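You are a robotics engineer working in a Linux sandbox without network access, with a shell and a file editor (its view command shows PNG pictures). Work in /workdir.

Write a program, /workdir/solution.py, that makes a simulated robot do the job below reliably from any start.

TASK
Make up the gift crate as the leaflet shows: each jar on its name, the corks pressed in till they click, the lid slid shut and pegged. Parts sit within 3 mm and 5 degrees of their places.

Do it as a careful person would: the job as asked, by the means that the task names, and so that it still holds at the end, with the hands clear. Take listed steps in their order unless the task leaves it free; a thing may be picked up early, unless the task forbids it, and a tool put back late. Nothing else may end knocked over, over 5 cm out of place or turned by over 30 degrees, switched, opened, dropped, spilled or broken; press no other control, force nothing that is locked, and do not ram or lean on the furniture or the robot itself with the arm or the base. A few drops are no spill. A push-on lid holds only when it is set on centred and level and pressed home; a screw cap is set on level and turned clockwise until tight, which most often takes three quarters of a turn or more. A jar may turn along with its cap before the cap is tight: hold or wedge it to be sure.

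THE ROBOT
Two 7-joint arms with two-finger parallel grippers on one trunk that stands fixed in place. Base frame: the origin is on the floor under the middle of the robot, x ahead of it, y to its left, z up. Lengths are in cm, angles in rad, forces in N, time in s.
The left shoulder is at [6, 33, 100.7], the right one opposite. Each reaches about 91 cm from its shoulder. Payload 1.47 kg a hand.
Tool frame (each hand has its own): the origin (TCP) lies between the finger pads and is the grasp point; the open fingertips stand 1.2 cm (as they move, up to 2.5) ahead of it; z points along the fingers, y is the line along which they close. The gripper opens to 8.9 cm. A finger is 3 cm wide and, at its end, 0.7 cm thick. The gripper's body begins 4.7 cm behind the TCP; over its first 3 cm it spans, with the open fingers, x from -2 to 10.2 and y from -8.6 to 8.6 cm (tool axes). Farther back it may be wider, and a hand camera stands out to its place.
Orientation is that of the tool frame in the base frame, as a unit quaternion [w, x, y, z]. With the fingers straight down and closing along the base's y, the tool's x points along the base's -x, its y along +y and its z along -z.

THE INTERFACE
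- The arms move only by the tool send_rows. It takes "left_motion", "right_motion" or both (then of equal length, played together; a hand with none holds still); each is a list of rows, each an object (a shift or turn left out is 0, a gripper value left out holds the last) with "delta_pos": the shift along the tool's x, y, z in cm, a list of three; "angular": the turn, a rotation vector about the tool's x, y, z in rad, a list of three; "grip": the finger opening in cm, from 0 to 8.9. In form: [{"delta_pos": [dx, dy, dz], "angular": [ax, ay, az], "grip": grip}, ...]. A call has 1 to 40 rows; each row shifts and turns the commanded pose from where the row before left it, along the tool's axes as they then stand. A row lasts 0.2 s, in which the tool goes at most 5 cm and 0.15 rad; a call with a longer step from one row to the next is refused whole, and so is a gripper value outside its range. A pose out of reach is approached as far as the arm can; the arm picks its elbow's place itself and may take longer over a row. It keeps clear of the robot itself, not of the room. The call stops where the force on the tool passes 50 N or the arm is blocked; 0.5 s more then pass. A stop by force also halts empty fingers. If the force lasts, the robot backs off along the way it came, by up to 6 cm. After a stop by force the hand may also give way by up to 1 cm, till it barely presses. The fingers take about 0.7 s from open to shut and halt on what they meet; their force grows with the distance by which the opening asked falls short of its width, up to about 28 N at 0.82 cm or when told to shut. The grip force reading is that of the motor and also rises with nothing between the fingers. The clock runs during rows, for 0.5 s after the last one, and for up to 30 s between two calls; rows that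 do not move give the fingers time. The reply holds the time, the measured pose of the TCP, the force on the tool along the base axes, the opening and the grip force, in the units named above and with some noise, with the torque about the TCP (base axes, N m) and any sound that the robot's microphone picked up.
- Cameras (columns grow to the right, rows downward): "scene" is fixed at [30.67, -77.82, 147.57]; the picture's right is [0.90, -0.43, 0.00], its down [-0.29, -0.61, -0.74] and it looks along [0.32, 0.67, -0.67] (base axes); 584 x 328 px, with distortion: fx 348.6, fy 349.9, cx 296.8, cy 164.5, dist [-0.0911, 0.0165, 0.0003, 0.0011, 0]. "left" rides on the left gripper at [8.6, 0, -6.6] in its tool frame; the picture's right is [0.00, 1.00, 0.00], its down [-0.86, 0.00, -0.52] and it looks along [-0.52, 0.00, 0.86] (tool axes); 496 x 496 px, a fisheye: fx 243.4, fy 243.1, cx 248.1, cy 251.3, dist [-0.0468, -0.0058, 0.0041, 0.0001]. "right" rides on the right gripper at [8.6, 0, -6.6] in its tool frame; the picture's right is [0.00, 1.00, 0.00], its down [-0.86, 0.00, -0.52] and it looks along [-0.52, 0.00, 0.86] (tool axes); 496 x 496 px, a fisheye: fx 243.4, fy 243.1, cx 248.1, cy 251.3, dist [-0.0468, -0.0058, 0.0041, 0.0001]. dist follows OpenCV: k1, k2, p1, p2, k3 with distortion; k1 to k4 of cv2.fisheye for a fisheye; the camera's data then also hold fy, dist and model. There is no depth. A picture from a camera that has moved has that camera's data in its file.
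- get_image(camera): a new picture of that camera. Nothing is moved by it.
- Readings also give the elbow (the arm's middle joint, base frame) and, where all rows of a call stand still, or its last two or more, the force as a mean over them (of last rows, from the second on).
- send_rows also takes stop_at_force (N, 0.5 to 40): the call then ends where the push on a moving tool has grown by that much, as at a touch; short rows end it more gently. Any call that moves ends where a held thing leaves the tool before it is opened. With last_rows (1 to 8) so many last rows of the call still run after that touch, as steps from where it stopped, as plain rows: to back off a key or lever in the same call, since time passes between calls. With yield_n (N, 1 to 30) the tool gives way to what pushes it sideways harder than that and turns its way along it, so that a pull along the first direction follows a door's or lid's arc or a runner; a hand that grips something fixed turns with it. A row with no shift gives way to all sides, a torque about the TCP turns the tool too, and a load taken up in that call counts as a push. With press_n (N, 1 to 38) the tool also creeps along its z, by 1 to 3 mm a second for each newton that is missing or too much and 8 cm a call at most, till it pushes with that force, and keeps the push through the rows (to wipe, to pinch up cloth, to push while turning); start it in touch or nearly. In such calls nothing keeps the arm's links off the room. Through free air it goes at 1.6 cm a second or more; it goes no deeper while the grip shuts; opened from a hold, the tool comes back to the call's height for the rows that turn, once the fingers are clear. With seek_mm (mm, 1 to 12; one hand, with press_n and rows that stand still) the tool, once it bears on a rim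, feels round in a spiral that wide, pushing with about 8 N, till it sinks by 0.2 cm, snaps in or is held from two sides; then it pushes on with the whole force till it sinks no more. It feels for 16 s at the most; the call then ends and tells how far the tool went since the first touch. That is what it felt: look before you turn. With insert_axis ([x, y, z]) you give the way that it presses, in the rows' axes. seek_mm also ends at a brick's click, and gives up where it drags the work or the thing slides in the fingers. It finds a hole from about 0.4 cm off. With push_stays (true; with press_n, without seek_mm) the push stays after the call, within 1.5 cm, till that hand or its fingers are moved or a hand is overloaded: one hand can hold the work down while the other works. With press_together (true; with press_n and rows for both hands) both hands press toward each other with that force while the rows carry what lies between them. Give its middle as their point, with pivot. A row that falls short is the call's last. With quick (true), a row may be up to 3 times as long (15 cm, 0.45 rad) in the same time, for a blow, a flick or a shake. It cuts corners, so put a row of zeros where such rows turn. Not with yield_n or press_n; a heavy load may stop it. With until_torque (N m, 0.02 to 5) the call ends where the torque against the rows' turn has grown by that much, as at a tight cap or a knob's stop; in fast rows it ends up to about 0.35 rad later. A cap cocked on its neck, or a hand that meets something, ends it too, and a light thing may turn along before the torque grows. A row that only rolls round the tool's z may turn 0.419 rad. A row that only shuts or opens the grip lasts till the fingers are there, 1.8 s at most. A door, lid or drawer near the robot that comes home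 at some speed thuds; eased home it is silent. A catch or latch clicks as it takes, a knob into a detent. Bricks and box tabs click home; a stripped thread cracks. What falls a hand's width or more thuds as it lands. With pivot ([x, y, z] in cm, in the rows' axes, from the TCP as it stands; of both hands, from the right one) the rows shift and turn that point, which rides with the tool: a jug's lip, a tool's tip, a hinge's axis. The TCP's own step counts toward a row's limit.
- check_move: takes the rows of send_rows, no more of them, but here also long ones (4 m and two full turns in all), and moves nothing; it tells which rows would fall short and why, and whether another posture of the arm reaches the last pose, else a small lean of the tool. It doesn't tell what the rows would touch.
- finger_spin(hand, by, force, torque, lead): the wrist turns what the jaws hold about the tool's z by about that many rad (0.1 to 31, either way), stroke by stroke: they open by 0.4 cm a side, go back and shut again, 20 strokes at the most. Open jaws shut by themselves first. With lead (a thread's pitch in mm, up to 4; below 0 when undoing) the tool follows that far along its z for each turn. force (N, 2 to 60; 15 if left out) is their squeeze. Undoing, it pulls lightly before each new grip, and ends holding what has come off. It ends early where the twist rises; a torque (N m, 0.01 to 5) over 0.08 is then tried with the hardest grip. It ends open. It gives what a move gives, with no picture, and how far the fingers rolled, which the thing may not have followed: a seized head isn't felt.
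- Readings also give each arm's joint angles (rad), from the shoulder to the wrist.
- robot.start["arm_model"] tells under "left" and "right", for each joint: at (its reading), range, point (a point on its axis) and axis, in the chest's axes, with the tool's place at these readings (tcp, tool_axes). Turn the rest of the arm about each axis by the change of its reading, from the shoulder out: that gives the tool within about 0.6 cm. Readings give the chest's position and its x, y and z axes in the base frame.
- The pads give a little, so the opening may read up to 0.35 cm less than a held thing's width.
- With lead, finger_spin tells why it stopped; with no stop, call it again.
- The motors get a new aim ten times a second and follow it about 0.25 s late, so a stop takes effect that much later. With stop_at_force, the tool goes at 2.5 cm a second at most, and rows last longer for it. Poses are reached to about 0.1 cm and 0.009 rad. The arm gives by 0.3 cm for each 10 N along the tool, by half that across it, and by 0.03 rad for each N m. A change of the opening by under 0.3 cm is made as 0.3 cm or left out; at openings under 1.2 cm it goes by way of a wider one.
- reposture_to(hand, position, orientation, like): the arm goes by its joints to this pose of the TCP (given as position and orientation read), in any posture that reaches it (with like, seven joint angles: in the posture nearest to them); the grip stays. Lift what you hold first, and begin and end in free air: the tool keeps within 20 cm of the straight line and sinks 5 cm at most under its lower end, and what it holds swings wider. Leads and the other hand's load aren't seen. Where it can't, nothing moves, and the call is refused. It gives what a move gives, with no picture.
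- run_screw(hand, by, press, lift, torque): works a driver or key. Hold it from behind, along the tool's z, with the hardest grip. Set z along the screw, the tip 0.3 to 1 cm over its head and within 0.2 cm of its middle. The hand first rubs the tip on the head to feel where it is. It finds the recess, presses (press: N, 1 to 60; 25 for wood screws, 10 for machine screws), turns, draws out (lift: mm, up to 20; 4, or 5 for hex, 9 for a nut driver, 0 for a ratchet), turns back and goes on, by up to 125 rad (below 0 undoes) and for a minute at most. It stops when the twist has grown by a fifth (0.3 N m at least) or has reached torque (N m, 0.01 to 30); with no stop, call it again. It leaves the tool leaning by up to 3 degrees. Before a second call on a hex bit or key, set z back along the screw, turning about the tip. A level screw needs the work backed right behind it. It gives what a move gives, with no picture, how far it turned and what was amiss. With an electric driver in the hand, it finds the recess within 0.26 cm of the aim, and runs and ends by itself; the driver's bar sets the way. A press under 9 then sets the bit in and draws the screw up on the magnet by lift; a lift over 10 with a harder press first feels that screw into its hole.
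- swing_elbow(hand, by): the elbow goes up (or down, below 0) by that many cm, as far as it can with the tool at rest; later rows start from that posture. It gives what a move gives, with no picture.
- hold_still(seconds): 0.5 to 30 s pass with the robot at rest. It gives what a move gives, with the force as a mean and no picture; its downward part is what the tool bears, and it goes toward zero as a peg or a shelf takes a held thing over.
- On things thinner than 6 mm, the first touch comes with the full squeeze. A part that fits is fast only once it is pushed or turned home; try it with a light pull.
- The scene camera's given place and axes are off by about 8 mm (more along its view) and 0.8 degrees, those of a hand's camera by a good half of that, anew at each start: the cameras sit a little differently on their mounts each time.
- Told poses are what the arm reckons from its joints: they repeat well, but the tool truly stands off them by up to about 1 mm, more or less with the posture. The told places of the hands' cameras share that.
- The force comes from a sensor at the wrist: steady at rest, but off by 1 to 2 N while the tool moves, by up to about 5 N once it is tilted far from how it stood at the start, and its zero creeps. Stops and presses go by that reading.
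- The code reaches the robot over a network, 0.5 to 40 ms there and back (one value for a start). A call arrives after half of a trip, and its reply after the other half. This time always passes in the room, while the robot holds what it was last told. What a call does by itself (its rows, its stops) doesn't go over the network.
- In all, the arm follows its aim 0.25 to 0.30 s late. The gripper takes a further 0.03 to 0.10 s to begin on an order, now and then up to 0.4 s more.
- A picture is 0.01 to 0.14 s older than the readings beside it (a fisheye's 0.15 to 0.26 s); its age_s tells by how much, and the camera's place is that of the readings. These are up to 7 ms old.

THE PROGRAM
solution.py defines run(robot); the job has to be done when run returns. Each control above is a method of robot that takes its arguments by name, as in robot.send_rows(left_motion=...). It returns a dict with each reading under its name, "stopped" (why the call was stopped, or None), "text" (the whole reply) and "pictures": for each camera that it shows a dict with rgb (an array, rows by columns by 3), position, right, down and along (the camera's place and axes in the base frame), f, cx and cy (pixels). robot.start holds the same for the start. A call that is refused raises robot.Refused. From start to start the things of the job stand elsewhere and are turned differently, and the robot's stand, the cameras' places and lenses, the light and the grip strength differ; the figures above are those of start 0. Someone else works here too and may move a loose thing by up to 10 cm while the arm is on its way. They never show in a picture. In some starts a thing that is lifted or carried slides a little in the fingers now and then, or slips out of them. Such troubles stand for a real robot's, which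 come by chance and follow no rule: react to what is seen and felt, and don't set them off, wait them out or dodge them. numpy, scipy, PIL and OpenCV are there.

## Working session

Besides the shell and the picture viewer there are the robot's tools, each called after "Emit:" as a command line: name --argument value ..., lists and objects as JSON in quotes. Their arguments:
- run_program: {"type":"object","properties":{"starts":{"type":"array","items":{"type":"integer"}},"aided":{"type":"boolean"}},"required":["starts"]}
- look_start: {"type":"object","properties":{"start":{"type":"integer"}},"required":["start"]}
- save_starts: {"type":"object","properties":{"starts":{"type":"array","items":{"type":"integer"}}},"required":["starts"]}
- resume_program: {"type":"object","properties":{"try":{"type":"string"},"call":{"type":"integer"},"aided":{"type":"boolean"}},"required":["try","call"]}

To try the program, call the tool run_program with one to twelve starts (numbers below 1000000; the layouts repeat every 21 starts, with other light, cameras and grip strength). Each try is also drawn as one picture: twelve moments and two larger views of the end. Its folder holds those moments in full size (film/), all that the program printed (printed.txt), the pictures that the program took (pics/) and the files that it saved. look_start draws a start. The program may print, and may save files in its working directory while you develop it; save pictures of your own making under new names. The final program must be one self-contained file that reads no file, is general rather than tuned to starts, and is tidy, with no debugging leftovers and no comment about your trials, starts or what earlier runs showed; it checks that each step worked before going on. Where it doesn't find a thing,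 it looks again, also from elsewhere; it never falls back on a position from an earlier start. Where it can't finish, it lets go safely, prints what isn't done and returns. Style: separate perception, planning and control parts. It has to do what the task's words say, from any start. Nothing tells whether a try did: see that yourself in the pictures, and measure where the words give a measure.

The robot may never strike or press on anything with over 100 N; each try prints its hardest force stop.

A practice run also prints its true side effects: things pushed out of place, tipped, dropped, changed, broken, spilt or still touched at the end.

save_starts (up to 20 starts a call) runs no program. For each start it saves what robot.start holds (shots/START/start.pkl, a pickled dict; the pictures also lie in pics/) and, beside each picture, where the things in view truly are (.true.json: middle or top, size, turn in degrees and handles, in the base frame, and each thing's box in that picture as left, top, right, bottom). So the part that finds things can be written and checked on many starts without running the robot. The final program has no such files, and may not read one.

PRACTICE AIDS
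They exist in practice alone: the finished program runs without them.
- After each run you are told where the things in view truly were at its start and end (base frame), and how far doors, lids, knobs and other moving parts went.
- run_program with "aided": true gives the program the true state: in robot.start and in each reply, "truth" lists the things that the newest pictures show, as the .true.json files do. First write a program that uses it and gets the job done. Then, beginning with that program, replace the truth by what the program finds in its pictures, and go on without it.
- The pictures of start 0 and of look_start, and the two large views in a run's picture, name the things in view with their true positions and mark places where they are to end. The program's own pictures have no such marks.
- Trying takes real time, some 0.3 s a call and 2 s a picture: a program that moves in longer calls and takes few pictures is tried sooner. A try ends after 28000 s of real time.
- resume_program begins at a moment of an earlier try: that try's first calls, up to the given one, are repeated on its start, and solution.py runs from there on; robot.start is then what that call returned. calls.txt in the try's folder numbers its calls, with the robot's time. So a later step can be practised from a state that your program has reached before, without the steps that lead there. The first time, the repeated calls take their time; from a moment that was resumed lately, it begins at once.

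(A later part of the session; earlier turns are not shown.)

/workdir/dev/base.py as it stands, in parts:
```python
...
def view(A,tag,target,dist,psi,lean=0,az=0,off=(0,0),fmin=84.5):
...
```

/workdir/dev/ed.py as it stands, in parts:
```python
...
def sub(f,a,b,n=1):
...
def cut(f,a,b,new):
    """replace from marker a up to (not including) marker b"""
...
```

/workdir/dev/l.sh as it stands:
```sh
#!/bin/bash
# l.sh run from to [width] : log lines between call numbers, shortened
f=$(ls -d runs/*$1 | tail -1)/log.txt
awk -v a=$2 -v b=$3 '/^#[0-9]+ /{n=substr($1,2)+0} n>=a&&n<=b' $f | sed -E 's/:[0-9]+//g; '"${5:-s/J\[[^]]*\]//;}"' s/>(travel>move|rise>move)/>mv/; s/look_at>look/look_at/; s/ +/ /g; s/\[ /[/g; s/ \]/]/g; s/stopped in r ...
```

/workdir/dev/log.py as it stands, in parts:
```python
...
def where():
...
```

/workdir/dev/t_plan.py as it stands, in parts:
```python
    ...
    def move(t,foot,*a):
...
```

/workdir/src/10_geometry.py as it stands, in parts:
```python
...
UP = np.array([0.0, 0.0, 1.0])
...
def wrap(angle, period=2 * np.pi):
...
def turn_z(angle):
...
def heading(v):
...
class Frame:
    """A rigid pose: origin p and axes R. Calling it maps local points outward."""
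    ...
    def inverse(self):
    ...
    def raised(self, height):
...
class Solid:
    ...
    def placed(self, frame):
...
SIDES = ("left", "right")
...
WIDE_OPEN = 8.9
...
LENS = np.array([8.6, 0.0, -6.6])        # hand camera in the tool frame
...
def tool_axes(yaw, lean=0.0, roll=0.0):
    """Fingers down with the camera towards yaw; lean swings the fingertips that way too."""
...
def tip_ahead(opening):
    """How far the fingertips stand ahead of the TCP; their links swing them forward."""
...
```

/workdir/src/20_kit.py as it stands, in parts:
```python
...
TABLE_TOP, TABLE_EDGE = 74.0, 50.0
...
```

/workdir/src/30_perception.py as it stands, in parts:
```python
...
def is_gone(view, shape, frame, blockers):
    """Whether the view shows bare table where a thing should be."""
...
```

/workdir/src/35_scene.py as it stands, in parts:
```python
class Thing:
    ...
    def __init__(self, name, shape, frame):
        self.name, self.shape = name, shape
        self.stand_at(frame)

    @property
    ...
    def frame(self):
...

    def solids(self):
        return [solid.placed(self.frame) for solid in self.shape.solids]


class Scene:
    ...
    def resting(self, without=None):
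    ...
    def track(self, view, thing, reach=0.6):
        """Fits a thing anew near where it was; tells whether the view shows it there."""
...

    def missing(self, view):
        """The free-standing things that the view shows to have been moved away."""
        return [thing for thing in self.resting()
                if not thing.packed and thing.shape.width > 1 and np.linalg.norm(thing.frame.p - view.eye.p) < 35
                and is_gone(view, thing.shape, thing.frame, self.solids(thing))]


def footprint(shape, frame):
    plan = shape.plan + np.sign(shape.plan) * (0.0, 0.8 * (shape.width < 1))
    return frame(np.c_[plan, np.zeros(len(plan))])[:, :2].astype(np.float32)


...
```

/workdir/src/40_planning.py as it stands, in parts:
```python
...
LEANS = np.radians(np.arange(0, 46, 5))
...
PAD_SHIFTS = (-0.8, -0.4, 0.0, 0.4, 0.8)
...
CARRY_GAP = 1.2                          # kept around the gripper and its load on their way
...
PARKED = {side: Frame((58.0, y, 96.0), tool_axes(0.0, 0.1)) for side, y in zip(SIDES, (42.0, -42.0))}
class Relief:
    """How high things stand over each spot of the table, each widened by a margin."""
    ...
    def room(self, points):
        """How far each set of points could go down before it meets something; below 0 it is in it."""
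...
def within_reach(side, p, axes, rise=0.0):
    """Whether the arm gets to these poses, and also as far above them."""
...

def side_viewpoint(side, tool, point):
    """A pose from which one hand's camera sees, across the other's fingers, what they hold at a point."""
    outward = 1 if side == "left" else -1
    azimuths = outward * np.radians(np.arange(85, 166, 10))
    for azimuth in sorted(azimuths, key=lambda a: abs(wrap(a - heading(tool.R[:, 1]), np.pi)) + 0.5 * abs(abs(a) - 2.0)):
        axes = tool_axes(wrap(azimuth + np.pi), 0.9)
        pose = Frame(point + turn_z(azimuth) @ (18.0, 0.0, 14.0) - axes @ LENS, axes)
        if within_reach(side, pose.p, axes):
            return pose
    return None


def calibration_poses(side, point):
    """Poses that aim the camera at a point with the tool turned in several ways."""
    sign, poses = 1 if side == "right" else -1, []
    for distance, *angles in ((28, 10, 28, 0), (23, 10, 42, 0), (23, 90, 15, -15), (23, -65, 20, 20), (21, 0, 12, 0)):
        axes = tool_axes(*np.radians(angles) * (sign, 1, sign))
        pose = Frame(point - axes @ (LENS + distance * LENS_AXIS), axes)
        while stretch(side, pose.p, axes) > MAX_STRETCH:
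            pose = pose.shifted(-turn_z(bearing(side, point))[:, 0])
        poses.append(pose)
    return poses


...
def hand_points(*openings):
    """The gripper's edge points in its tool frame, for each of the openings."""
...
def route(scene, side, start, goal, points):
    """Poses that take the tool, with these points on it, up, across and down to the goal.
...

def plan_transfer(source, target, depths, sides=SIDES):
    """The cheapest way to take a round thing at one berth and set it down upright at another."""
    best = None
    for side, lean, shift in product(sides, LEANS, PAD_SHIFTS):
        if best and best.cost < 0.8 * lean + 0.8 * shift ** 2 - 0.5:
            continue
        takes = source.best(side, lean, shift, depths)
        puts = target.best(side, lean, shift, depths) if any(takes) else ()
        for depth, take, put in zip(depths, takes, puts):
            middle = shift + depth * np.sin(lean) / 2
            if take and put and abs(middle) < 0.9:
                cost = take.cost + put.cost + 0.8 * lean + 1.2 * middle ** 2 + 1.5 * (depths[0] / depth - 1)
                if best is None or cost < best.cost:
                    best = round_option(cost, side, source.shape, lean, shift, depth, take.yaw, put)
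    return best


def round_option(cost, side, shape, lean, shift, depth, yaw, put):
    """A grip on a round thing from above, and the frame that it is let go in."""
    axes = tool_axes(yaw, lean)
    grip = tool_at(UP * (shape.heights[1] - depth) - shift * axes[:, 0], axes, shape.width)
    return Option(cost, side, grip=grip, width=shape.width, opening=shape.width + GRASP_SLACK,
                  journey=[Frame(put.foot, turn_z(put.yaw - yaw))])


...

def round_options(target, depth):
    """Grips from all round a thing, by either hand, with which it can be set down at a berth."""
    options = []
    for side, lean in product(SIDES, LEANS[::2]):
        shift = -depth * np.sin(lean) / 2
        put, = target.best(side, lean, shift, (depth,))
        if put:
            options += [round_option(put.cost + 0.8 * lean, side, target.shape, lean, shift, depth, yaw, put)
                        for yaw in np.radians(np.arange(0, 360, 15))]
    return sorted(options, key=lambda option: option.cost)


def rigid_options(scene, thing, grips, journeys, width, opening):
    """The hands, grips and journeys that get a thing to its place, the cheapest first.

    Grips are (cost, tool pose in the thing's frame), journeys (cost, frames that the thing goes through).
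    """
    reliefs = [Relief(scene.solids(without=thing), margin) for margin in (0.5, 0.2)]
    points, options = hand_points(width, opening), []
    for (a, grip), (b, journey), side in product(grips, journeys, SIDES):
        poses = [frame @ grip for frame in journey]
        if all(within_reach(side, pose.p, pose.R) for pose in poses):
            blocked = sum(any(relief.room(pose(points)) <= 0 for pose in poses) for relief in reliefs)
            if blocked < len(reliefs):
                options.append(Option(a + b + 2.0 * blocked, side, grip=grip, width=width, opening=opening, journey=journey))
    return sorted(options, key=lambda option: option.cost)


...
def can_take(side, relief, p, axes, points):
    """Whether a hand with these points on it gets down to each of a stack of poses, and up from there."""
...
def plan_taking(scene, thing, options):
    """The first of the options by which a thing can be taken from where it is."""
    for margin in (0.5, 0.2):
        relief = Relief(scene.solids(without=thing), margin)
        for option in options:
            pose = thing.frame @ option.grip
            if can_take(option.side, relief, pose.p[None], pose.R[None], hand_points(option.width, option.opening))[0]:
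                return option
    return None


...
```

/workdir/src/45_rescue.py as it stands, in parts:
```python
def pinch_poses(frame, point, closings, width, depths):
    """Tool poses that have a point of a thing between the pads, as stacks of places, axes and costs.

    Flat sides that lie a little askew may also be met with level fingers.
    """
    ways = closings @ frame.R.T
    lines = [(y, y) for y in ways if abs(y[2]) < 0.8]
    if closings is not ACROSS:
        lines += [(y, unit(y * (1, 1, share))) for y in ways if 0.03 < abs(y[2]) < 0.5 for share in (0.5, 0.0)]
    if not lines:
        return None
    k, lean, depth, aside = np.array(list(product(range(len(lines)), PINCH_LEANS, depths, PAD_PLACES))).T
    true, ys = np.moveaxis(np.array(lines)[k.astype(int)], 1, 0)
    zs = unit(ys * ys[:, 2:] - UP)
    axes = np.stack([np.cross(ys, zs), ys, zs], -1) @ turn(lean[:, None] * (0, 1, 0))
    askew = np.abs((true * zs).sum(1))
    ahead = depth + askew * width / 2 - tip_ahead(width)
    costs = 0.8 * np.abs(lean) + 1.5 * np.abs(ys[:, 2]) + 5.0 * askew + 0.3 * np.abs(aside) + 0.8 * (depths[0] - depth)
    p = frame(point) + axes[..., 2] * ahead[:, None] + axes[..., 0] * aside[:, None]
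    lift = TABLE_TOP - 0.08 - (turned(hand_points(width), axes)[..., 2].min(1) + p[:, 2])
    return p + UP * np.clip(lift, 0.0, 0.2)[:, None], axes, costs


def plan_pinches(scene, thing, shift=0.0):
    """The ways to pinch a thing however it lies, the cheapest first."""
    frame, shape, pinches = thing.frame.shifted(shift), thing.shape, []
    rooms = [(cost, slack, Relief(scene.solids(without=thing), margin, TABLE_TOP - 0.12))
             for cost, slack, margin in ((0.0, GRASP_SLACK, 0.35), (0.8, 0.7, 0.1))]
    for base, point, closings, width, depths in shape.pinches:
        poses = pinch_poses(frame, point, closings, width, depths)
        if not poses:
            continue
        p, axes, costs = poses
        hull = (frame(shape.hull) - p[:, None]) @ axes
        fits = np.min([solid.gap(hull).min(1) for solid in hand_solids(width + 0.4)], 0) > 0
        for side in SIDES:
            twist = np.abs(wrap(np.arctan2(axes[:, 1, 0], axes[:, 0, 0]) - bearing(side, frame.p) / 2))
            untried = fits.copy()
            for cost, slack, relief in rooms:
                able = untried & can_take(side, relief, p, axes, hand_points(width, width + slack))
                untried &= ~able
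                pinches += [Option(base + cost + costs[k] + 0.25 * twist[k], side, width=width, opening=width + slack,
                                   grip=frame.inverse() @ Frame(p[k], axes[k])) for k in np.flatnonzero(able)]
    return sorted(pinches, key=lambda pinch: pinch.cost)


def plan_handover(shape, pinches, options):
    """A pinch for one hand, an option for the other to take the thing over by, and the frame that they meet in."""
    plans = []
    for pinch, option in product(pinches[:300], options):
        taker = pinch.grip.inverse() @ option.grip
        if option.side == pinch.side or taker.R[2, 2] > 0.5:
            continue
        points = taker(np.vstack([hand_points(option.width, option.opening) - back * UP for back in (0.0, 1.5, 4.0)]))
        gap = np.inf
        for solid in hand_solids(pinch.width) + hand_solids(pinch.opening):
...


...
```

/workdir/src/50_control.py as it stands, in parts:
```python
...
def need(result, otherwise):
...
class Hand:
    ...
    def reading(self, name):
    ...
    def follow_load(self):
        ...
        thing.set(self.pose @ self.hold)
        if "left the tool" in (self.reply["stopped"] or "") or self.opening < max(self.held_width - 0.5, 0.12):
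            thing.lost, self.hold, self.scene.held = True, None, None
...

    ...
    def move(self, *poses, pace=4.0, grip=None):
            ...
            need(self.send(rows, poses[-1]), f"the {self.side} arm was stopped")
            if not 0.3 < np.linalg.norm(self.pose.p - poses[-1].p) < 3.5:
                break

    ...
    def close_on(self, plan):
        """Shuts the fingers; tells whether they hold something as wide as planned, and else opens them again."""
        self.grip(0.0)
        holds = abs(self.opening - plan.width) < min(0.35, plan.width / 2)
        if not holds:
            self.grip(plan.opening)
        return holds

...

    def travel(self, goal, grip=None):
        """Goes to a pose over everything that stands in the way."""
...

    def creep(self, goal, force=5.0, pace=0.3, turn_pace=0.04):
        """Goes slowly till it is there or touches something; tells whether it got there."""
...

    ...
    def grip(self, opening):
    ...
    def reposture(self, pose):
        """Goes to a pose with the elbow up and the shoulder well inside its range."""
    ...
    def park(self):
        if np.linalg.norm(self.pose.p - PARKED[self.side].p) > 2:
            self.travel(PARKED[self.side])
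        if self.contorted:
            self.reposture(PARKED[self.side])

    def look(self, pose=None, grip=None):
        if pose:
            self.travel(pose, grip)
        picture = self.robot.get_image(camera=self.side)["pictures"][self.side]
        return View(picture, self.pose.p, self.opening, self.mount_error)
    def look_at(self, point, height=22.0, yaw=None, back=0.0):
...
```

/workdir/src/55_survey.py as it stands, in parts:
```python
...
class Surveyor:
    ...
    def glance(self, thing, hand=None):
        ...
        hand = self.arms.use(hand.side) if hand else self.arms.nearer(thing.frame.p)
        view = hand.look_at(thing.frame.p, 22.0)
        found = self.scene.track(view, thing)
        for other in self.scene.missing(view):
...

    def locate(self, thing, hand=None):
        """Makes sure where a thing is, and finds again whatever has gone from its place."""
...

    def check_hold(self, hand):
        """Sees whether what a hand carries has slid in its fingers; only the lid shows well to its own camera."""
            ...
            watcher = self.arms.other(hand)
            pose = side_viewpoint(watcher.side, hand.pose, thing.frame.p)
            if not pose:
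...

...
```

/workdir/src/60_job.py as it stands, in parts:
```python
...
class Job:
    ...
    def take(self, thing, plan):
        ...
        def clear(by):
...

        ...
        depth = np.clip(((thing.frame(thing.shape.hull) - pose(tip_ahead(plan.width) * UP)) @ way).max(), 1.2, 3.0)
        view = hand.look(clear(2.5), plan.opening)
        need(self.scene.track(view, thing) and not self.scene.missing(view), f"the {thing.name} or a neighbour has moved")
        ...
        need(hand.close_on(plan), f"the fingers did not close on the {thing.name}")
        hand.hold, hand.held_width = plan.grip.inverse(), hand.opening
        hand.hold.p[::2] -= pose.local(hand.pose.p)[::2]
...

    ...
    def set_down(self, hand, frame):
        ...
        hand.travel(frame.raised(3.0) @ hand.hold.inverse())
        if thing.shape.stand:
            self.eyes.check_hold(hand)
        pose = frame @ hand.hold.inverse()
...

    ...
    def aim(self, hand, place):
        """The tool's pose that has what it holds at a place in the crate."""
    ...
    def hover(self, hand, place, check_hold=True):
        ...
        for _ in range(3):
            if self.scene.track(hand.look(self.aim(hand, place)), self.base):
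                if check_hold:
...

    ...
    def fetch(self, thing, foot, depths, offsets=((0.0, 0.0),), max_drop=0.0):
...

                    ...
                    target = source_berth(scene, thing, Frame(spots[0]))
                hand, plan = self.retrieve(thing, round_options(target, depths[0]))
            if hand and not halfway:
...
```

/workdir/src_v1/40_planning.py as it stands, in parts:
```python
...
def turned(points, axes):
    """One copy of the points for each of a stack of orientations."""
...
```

```bash
cd /workdir && export OMP_NUM_THREADS=1 && dev/l.sh 022_start49 758 850 175 | grep -vE "PIC|look_at|park|fit |take>|leave|hover" | head -70
```

```text
 seek_fallen score 0.71 [63.55 -54.91 74.52] tilt 81 4.5s
FOUND peg pic 194 [63.51 -54.92 74.66] crate [50.89 -11.48 0.66] tilt 82 true 81 err [-0.09 -0.12 0.06]
 plan_taking None of 0 0.0s
 plan_pinches 284 right c1.0 w0.5/1.9 [-0.57 2.11 1.61] z[0.26 -0.96 -0.14] y[-0.97 -0.26 -0] 0.2s
 plan_handover None 0.0s
 plan_layout None 0.0s
 plan_layout [57.15 -16.59 74.35] 0.0s
#759 1628s r look>mv p[64.28 -54.04 80.74] a[84 0 6] F[0.3 0.4 0.3] w1.83 g0.0 
#763 1634s r close_on>close_on>grip p[63.88 -53.98 76.89] a[84 0 7] F[0.2 0.3 1.3] w0.6 g26.8 
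#765 1642s r set_down>mv p[55.8 -16.49 79.8] a[-16 0 6] F[0 0.4 0] w0.6 g27.1 
#766 1646s l look>mv p[58.6 1.51 84.89] a[-95 52 -0] F[0.3 -0.5 -0.7] w0.0 g22.6 
#767 1648s l look>mv p[58.87 1.22 81.78] a[-97 52 3] F[-3.7 -1.6 17.6] w9.0 g1.9 
#768 1649s l look>mv p[59 1.19 81.8] a[-96 52 3] F[-4.7 -4 34] w8.97 g1.4 
#769 1650s l set_down>check_hold>look>travel>reposture p[59.08 1.41 81.7] a[-98 51 5] F[-1 0.2 0.5] w8.91 g0.1 stopped (left hand): the force on the tool passed its limit at 7
#771 1652s r retrieve>set_down>move p[55.81 -16.49 79.81] a[-16 0 6] F[0 0.4 -0.1] w0.6 g27.2 
#772 1655s r retrieve>set_down>creep p[55.85 -16.51 77.25] a[-16 0 6] F[0 0.7 0] w0.6 g26.9 
#773 1657s r retrieve>set_down>creep p[55.87 -16.5 76.87] a[-16 0 6] F[-0.1 0.6 0.1] w0.6 g27.0 TOUCH
 plan_taking None of 0 0.0s
 plan_pinches 237 left c0.7 w1.6/3.0 [-0.49 1.82 4.07] z[0.26 -0.96 -0.14] y[0.97 0.26 -0] 0.3s
 plan_handover None 0.0s
 plan_layout [64.91 12.97 74.35] 0.0s
#782 1678s l look>mv p[53.42 -16.23 80.76] a[-17 0 7] F[0.2 -0.6 -0.5] w2.97 g0.0 
#786 1685s l close_on>close_on>grip p[53.58 -15.88 76.85] a[-16 0 7] F[0.1 -0.4 -0.5] w1.56 g27.6 
#788 1693s l set_down>mv p[63.1 16.37 79.76] a[-67 0 6] F[0.3 -0.4 -0.6] w1.56 g27.2 
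#789 1697s r look>mv p[48.27 5.25 80.47] a[25 51 0] F[0.4 1.2 -0.9] w8.88 g0.1 
#791 1698s l retrieve>set_down>move p[63.11 16.36 79.77] a[-67 0 6] F[0 -0.2 -0.7] w1.56 g28.0 
#792 1701s l retrieve>set_down>creep p[63.16 16.38 77.26] a[-67 0 6] F[0.3 -0.3 -0.6] w1.56 g28.4 
#793 1704s l retrieve>set_down>creep p[63.17 16.39 76.72] a[-67 0 6] F[-0.1 -0.5 -0.1] w1.56 g28.5 TOUCH
 plan_taking None of 0 0.0s
 plan_pinches 237 left c0.9 w0.5/1.9 [-1.09 1.9 1.61] z[0.49 -0.86 -0.14] y[0.87 0.5 -0] 0.3s
 plan_handover None 0.0s
 plan_layout [62.92 14.97 74.35] 0.0s
#799 1718s l look>mv p[65.02 14.61 80.76] a[-64 0 -8] F[0.1 -0.4 -0.8] w1.83 g0.0 
#803 1724s l close_on>close_on>grip p[64.59 14.35 76.77] a[-63 0 -9] F[0.3 -0.4 -0.8] w0.6 g26.8 
#805 1728s l set_down>mv p[62.71 16.27 79.73] a[-65 0 -8] F[0.4 -0.6 -0.7] w0.6 g26.8 
#806 1732s r look>mv p[46.36 7.24 80.51] a[25 51 0] F[0 1.2 -0.8] w8.88 g0.0 
#808 1734s l retrieve>set_down>move p[62.72 16.25 79.73] a[-65 0 -8] F[0.4 -0.4 -0.8] w0.6 g27.1 
#809 1736s l retrieve>set_down>creep p[62.7 16.26 77.2] a[-65 0 -8] F[0.2 -0.2 -0.8] w0.6 g27.0 
#810 1739s l retrieve>set_down>creep p[62.72 16.28 76.78] a[-65 0 -8] F[0.3 -0.4 -0.4] w0.6 g26.7 TOUCH
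 plan_taking None of 24 0.0s
 plan_pinches 271 left c0.9 w0.5/1.9 [-0.57 2.11 1.61] z[0.26 -0.96 -0.14] y[0.97 0.26 -0] 0.3s
 plan_handover left c1.5 w0.5/1.9 [-0.61 2.29 0.33] z[0.26 -0.96 -0.14] y[-0.97 -0.26 0] -> right c1.1 w1.6/3.0 [-0.84 -0.48 5.53] z[0.43 0.25 -0.87] y[0.5 -0.87 0] at [59.84 
#820 1766s l look>mv p[62.17 14.7 80.73] a[113 0 -6] F[0.3 -0.3 -0.9] w1.83 g0.1 
#824 1772s l close_on>close_on>grip p[62.58 14.87 76.81] a[113 0 -6] F[0.2 -0.3 -0.9] w0.6 g26.7 
#826 1781s l retrieve>mv p[59.93 2.87 87.12] a[-60 38 -25] F[0.5 -0.3 -1.2] w0.6 g26.6 
#827 1784s r hand_over>mv p[62.1 -7.05 94.34] a[16 10 44] F[0.1 0.7 0.5] w2.97 g0.0 
#828 1789s r retrieve>hand_over>creep p[61.89 -2.14 89.36] a[16 10 44] F[0.2 0.5 0.3] w2.97 g0.0 
#829 1790s r close_on>close_on>grip p[61.87 -2.3 89.31] a[16 10 43] F[1.1 -0.8 0.4] w1.59 g28.0 stopped in row 2 (left hand): the held thing left the tool; the commanded pose 
#830 1791s l retrieve>hand_over>grip p[59.94 2.92 87.22] a[-60 38 -25] F[0.4 -0.4 -1.2] w1.89 g0.0 
#831 1793s l hand_over>back_off>move p[60.25 7.91 92.17] a[-60 38 -25] F[0.4 -0.6 -1.3] w1.89 g0.1 
#833 1800s r look>mv p[75.39 -16.73 89] a[3 30 0] F[0.3 1 -0.7] w1.59 g28.1 
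#835 1804s l look>mv p[74.78 1.46 86.71] a[-85 52 -0] F[0.5 -0.4 -1.3] w8.88 g0.2 
#838 1809s r lower>creep p[75.57 -16.5 85.22] a[2 30 0] F[1.2 0.3 0.1] w1.59 g27.8 
#839 1811s r lower>creep p[75.56 -16.55 85.19] a[2 30 0] F[1 -0.2 0.3] w1.59 g28.4 TOUCH
#840 1813s r set_peg>press p[75.61 -16.58 85.12] a[2 30 0] F[-3.4 -1.8 10.2] w1.59 g28.5 
STEP 45 peg 2 after call 843
 plan_move right c0.5 w1.6/3.0 [0 0 6] z[0 0 -1] y[-0.13 -0.99 0] to [68.45 -16.78 79.13] halfway False 0.1s
#848 1829s r look>mv p[55.63 -47.08 84.28] a[-7 0 0] F[0.1 0.6 -0.1] w2.97 g0.1 
```

```bash
cd /workdir && export OMP_NUM_THREADS=1 && mkdir -p /tmp/w && cat > /tmp/w/e1.py <<'E'
exec(open('/workdir/dev/ed.py').read())
f='src/40_planning.py'
cut(f,"def side_viewpoint(","def calibration_poses(",'''def side_viewpoint(scene, side, tool, point):
    """A pose from which one hand's camera sees, across the other's fingers, what they hold at a point."""
    outward, relief = 1 if side == "left" else -1, Relief(scene.solids(), CARRY_GAP)
    azimuths = sorted(outward * np.radians(np.arange(85, 166, 10)),
                      key=lambda a: abs(wrap(a - heading(tool.R[:, 1]), np.pi)) + 0.5 * abs(abs(a) - 2.0))
    for azimuth in azimuths:
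        axes = tool_axes(wrap(azimuth + np.pi), 0.9)
        pose = Frame(point + turn_z(azimuth) @ (18.0, 0.0, 14.0) - axes @ LENS, axes)
        pose = pose.raised(max(0.0, CARRY_GAP - relief.room(pose(hand_points(0.0, WIDE_OPEN)))))
        if within_reach(side, pose.p, axes):
            return pose
    return None


''')
cut(f,"def plan_transfer(","def round_option(",'''def grip_cost(lean, shift, depth, deepest):
    """What speaks against a grip from above on a round thing; it has to come near the middle of the pads."""
    middle = shift + depth * np.sin(lean) / 2
    return 0.8 * lean + 1.2 * middle ** 2 + 1.5 * (deepest / depth - 1) if abs(middle) < 0.9 else np.inf


def plan_transfer(source, target, depths):
    """The cheapest way to take a round thing at one berth and set it down upright at another."""
    best, least = None, np.inf
    for side, lean, shift in product(SIDES, LEANS, PAD_SHIFTS):
        if min(grip_cost(lean, shift, depth, depths[0]) for depth in depths) >= least:
            continue
        takes = source.best(side, lean, shift, depths)
        puts = target.best(side, lean, shift, depths) if any(takes) else ()
        for depth, take, put in zip(depths, takes, puts):
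            cost = take.cost + put.cost + grip_cost(lean, shift, depth, depths[0]) if take and put else np.inf
            if cost < least:
                best, least = round_option(cost, side, source.shape, lean, shift, depth, take.yaw, put), cost
    return best


''')
cut(f,"def round_options(","def rigid_options(",'''def round_options(target, depths):
    """Grips from all round a thing, by either hand, with which it can be set down at a berth."""
    options = []
    for side, lean in product(SIDES, LEANS):
        ways = [(put.cost + grip_cost(lean, shift, depth, depths[0]), shift, depth, put) for shift in PAD_SHIFTS
                for depth, put in zip(depths, target.best(side, lean, shift, depths)) if put]
        cost, shift, depth, put = min(ways, key=lambda way: way[0], default=[np.inf] * 4)
        if np.isfinite(cost):
            options += [round_option(cost, side, target.shape, lean, shift, depth, yaw, put)
                        for yaw in np.radians(np.arange(0, 360, 20))]
    return sorted(options, key=lambda option: option.cost)


''')
sub(f,'''            if can_take(option.side, relief, pose.p[None], pose.R[None], hand_points(option.width, option.opening))[0]:
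                return option''','''            points = hand_points(option.width, option.opening)
            if can_take(option.side, relief, pose.p[None], pose.R[None], points)[0] and not thing.eluded(pose):
                return option''')
f='src/45_rescue.py'
cut(f,"    ahead = depth + askew","def plan_pinches(",'''    ahead = depth + askew * width / 2 - tip_ahead(width)
    p = frame(point) + axes[..., 2] * ahead[:, None] + axes[..., 0] * aside[:, None]
    lift = TABLE_TOP - 0.08 - (turned(hand_points(width), axes)[..., 2].min(1) + p[:, 2])
    slant = np.abs(ys[:, 2]) * np.where(lift > -0.15, 7.0, 1.5)
    costs = 0.8 * np.abs(lean) + slant + 4.0 * askew + 0.3 * np.abs(aside) + 0.8 * (depths[0] - depth)
    return p + UP * np.clip(lift, 0.0, 0.2)[:, None], axes, costs


''')
sub(f,'''    return sorted(pinches, key=lambda pinch: pinch.cost)''','''    return sorted(pinches, key=lambda pinch: pinch.cost + 2.0 * thing.eluded(frame @ pinch.grip))''')
sub(f,'''    plans = []
    for pinch, option in product(pinches[:300], options):''','''    plans, takers = [], {option.side for option in options}
    for pinch, option in product([pinch for pinch in pinches if takers - {pinch.side}][:300], options):''')
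f='src/35_scene.py'
sub(f,'''        self.name, self.shape = name, shape
''','''        self.name, self.shape = name, shape
        self.failed_grips = []    # tool poses from which it could not be taken
''')
sub(f,'''    def solids(self):
        return [solid.placed(self.frame)''','''    def eluded(self, pose):
        return any(np.linalg.norm(pose.p - other.p) < 0.8 and abs(pose.R[:, 1] @ other.R[:, 1]) > 0.98
                   for other in self.failed_grips)

    def solids(self):
        return [solid.placed(self.frame)''')
cut(f,"    def missing(self, view):","def footprint(",'''    def review(self, view, thing):
        """Tracks a thing and notes what the view shows to be gone from its place; tells whether all is still there."""
        thing.lost = not self.track(view, thing)
        near = [other for other in self.resting(thing) if np.linalg.norm(other.frame.p - view.eye.p) < 35]
        gone = [other for other in near if not other.packed and other.shape.width > 1
                and is_gone(view, other.shape, other.frame, self.solids(other))]
        for other in gone:
            other.lost = True
        return not (thing.lost or gone)


''')
f='src/55_survey.py'
cut(f,"        view = hand.look_at(thing.frame.p, 22.0)\n","    def locate(","        self.scene.review(hand.look_at(thing.frame.p, 22.0), thing)\n\n")
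sub(f,"side_viewpoint(watcher.side,","side_viewpoint(self.scene, watcher.side,")
f='src/50_control.py'
sub(f,'''        if "left the tool" in (self.reply["stopped"] or "") or self.opening < max(self.held_width - 0.5, 0.12):''','''        told = f"({self.side} hand): the held thing left" in (self.reply["stopped"] or "")
        if told or self.opening < max(self.held_width - 0.5, 0.12):''')
sub(f,'''            if not 0.3 < np.linalg.norm(self.pose.p - poses[-1].p) < 3.5:
                break''','''            if not 0.3 < np.linalg.norm(self.pose.p - poses[-1].p) < 3.5 or np.linalg.norm(self.reading("wrist_force")) > 8:
                break''')
sub(f,'''        self.grip(0.0)
        holds =''','''        self.grip(0.0)
        if self.reply["stopped"]:
            self.grip(0.0)
        holds =''')
cut(f,"    def travel(self, goal, grip=None):","    def creep(",'''    def head_for(self, goal, grip=None):
        """Goes to a pose over everything that stands in the way; tells whether the arm got there."""
        points = self.points() if grip is None else self.points(grip)
        *lift, goal = route(self.scene, self.side, self.pose, goal, points)
        if grip is not None and lift and self.opening < grip - 0.3:
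            self.move(lift.pop(0))
        self.move(*lift, goal, pace=2.5 if self.hold else 4.0, grip=grip)
        return np.linalg.norm(self.pose.p - goal.p) < 0.6

    def travel(self, goal, grip=None):
        """Goes to a pose; an arm that falls short of it tries again from a fresh posture."""
        if not self.head_for(goal, grip):
            self.head_for(PARKED[self.side])
            self.reposture(PARKED[self.side])
            need(self.head_for(goal, grip), f"the {self.side} arm falls short")

''')
sub(f,'''        if np.linalg.norm(self.pose.p - PARKED[self.side].p) > 2:
            self.travel(PARKED[self.side])
        if self.contorted:
            self.reposture(PARKED[self.side])

    def look(self, pose=None, grip=None):
        if pose:
            self.travel(pose, grip)
''','''        there = np.linalg.norm(self.pose.p - PARKED[self.side].p) < 2 or self.head_for(PARKED[self.side])
        if self.contorted or not there:
            self.reposture(PARKED[self.side])

    def look(self, pose=None, grip=None):
        """A view from as near a pose as the arm gets."""
        if pose:
            self.head_for(pose, grip)
''')
f='src/60_job.py'
cut(f,"        view = hand.look(clear(2.5), plan.opening)","        hand.hold, hand.held_width = plan.grip.inverse()",'''        hand.travel(clear(2.5), plan.opening)
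        try:
            need(self.scene.review(hand.look(), thing), f"the {thing.name} or a neighbour has moved")
            hand.move(clear(1.0), pace=1.0)
            pose, thing.lost = thing.frame @ plan.grip, True
            need(hand.creep(pose, 6.0) or np.linalg.norm(hand.pose.p - pose.p) < 0.2,
                 f"the fingers met something on their way to the {thing.name}")
            need(hand.close_on(plan), f"the fingers did not close on the {thing.name}")
        except Mishap:
            thing.failed_grips += [pose] * thing.lost
            hand.move(clear(2.5), pace=1.0)
            raise
''')
sub(f,'''        if thing.shape.stand:
            self.eyes.check_hold(hand)''','''        if thing.shape.stand and frame.tilt < 0.01:
            self.eyes.check_hold(hand)''')
sub(f,"round_options(target, depths[0])","round_options(target, depths)")
sub(f,'''            if self.scene.track(hand.look(self.aim(hand, place)), self.base):''','''            hand.travel(self.aim(hand, place))
            if self.scene.track(hand.look(), self.base):''')
E
cat /tmp/seek_all.txt; grep -n "missing\|painted" src/*.py dev/t_plan.py dev/log.py
```

```text
src/35_scene.py:101:    def missing(self, view):
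src/55_survey.py:61:        for other in self.scene.missing(view):
src/60_job.py:32:        need(self.scene.track(view, thing) and not self.scene.missing(view), f"the {thing.name} or a neighbour has moved")
```

```bash
cd /workdir && export OMP_NUM_THREADS=1 && cat /tmp/seek_all.txt; python3 /tmp/w/e1.py
```

```text
53 good of 105 [0.323 0.485 0.655]
020_03_olive sc0.72 z76.7 tilt0 true 0 err [0.  0.1 0.1] far 0 9s FP 0.36 at [-22.  12.   2.] d9
020_04_pepper sc0.79 z76.1 tilt90 true 90 err [ 0.   0.2 -0. ] far 0 9s FP 0.44 at [-21.  15.   2.] d11
020_05_honey sc0.77 z76.7 tilt0 true 0 err [-0.   0.2  0.1] far 0 9s FP 0.50 at [-21.  15.   2.] d12
020_06_salt sc0.57 z76.1 tilt180 true 180 err [-0.   0.1  0. ] far 0 11s FP 0.28 at [-21.   3.   3.] d13
020_07_juniper sc0.57 z76.1 tilt0 true 0 err [-0.   0.2  0. ] far 0 11s FP 0.35 at [-21.   3.   3.] d9
020_10_honey sc0.80 z76.7 tilt0 true 0 err [-0.  -0.   0.1] far 0 8s FP 0.26 at [-17.   3.   3.] d9
020_11_saffron sc0.00 z76.1 tilt90 true 85 err [   3.3   -5.5 6075.9] far 0 10s FP 0.00 at [ 811. -371.    2.] d0
020_12_cork sc0.84 z75.0 tilt0 crate [-26.6  -9.5   1. ] 9s FP 0.16 at [-19. -15.   2.] d10
020_14_cork sc0.84 z75.0 tilt0 crate [-26.6  -9.5   1. ] 9s FP 0.82 at [-10. -11.   1.] d16
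020_15_cork sc0.86 z75.0 tilt0 crate [-15.  -12.5   1. ] 9s FP 0.83 at [-32.  -9.   1.] d17
020_22_pepper sc0.79 z76.1 tilt90 true 90 err [ 0.1 -0.  -0. ] far 0 9s FP 0.52 at [-22.   7.   3.] d8
020_23_saffron sc0.79 z76.1 tilt0 true 0 err [-0.  0.  0.] far 0 10s FP 0.31 at [-22.   7.   3.] d12
020_25_cork sc0.86 z74.9 tilt0 crate [-18.9  -8.6   0.9] 9s FP 0.84 at [-13. -15.   1.] d9
020_26_cork sc0.86 z75.0 tilt0 true 0 err [ 9.  -6.5 -0. ] far 0 10s FP 0.84 at [-26. -17.   1.] d11
020_31_short sc0.93 z74.5 tilt100 true 98 err [0.  0.1 0.1] far 0 8s FP 0.69 at [ 21. -13.   2.] d5
020_34_pepper sc0.83 z76.7 tilt0 true 0 err [-0.  -0.1  0.1] far 0 8s FP 0.36 at [-23.   4.   2.] d6
020_35_chilli sc0.83 z76.1 tilt0 true 0 err [-0.  -0.1  0. ] far 0 10s FP 0.30 at [-50.  -6.   3.] d14
020_36_juniper sc0.45 z76.1 tilt90 true 90 err [ 0.  -0.1  0. ] far 0 10s FP 0.44 at [-50.  -5.   3.] d13
020_37_saffron sc0.50 z76.3 tilt90 true 90 err [ 0.1 -0.  -0.4] far 0 10s FP 0.00 at [3. 9. 2.] d15
020_38_cork sc0.84 z75.0 tilt0 crate [-32.2 -20.4   1. ] 9s FP 0.35 at [-38. -17.   1.] d7
020_39_cork sc0.69 z74.9 tilt0 crate [-27.8 -12.5   0.9] 9s FP 0.77 at [-32. -21.   1.] d9
020_40_cork sc0.84 z75.0 tilt0 true 0 err [-3.5 -8.  -0. ] far 0 9s FP 0.83 at [-41. -20.   1.] d9
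020_41_cork sc0.61 z74.9 tilt0 crate [-30.3 -16.3   0.9] 9s FP 0.62 at [-28. -12.   1.] d4
020_43_long sc0.68 z75.8 tilt0 true 0 err [ 0.1  0.  -0.4] far 0 14s FP 0.05 at [ -2. -20.   2.] d11
020_46_short sc0.85 z75.8 tilt90 true 90 err [0.  0.2 0.1] far 0 8s FP 0.82 at [17. -4.  1.] d13
020_48_pepper sc0.79 z77.2 tilt0 true 0 err [0.  0.1 0. ] far 0 8s FP 0.49 at [-19.   1.   3.] d10
020_49_chilli sc0.80 z76.1 tilt0 true 0 err [0.  0.1 0. ] far 0 10s FP 0.20 at [-19.   1.   3.] d14
020_50_juniper sc0.70 z76.1 tilt0 true 0 err [0.  0.1 0. ] far 0 10s FP 0.59 at [-32.  -6.   2.] d7
020_51_saffron sc0.74 z76.7 tilt90 true 90 err [ 0.1  0.2 -0. ] far 0 11s FP 0.25 at [-9.  3.  4.] d12
020_53_cork sc0.65 z75.0 tilt0 crate [-10.3 -10.9   1. ] 9s FP 0.53 at [-12.  -7.   8.] d9
020_54_cork sc0.84 z75.0 tilt0 crate [-33.7 -15.3   1. ] 9s FP 0.18 at [-32.  -6.   2.] d9
020_55_cork sc0.85 z75.0 tilt0 crate [-33.8 -15.3   1. ] 9s FP 0.84 at [-31. -21.   1.] d7
020_59_short sc0.65 z75.8 tilt0 true 0 err [0. 0. 0.] far 0 8s FP 0.62 at [ 30. -14.   2.] d12
020_62_salt sc0.47 z76.1 tilt90 true 90 err [-0.2  0.  -0. ] far 0 10s FP 0.42 at [-15.  11.   2.] d9
020_63_chilli sc0.69 z76.1 tilt0 true 0 err [-0.2  0.   0. ] far 0 10s FP 0.25 at [-30.   5.   3.] d15
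020_64_cork sc0.56 z75.6 tilt45 crate [-14.7  -9.2   1.6] 10s FP 0.23 at [-17.  -1.   2.] d9
020_66_cork sc0.10 z76.2 tilt58 crate [-2.8 -4.6  2.2] 10s FP 0.03 at [-9.  4.  2.] d10
020_67_cork sc0.43 z75.5 tilt33 crate [-14.9  -9.6   1.5] 9s FP 0.16 at [-8. -3.  2.] d9
020_72_honey sc0.62 z76.1 tilt90 true 90 err [-0. -0.  0.] far 0 9s FP 0.55 at [-19.  10.   2.] d14
020_74_cork sc0.81 z75.0 tilt0 crate [-13.7 -11.1   1. ] 9s FP 0.61 at [-18.  -8.   5.] d7
020_75_cork sc0.86 z75.0 tilt0 crate [-13.6 -11.1   1. ] 10s FP 0.82 at [-22. -20.   1.] d12
020_76_cork sc0.84 z75.0 tilt0 crate [-25.7 -11.4   1. ] 9s FP 0.78 at [-22. -20.   1.] d9
020_80_cork sc0.83 z75.0 tilt0 crate [-18.1 -11.4   1. ] 9s FP 0.38 at [-21. -17.   1.] d6
020_81_cork sc0.85 z75.0 tilt0 crate [-18.1 -11.4   1. ] 10s FP 0.74 at [-14. -13.   2.] d5
020_82_cork sc0.84 z74.9 tilt0 crate [-18.1 -11.4   0.9] 9s FP 0.83 at [-34. -11.   1.] d15
020_83_cork sc0.84 z75.0 tilt0 crate [-33.5 -10.9   1. ] 9s FP 0.84 at [-42. -10.   1.] d9
022_48_131_cork sc0.83 z74.9 tilt0 crate [-19.9 -12.4   0.9] 9s FP 0.41 at [-32. -11.   1.] d12
022_48_141_cork sc0.83 z75.0 tilt0 crate [-26.5 -12.6   1. ] 9s FP 0.21 at [-33. -17.   2.] d8
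022_48_434_peg sc0.45 z76.7 tilt0 true 0 err [-0.1 -0.   0.1] far 0 9s FP 0.24 at [ 46. -12.   3.] d4
022_49_148_cork sc0.84 z75.0 tilt0 crate [-36.3  -8.5   1. ] 9s FP 0.27 at [-44.  -7.   2.] d8
022_49_50_short sc0.65 z76.7 tilt9 true 9 err [ 0.1 -0.  -0.1] far 1 8s FP 0.24 at [ 33. -24.   2.] d9
022_50_48_short sc0.19 z78.0 tilt91 true 89 err [ 0.1  0.  -0. ] far 3 8s FP 0.08 at [13. 12.  7.] d12
```

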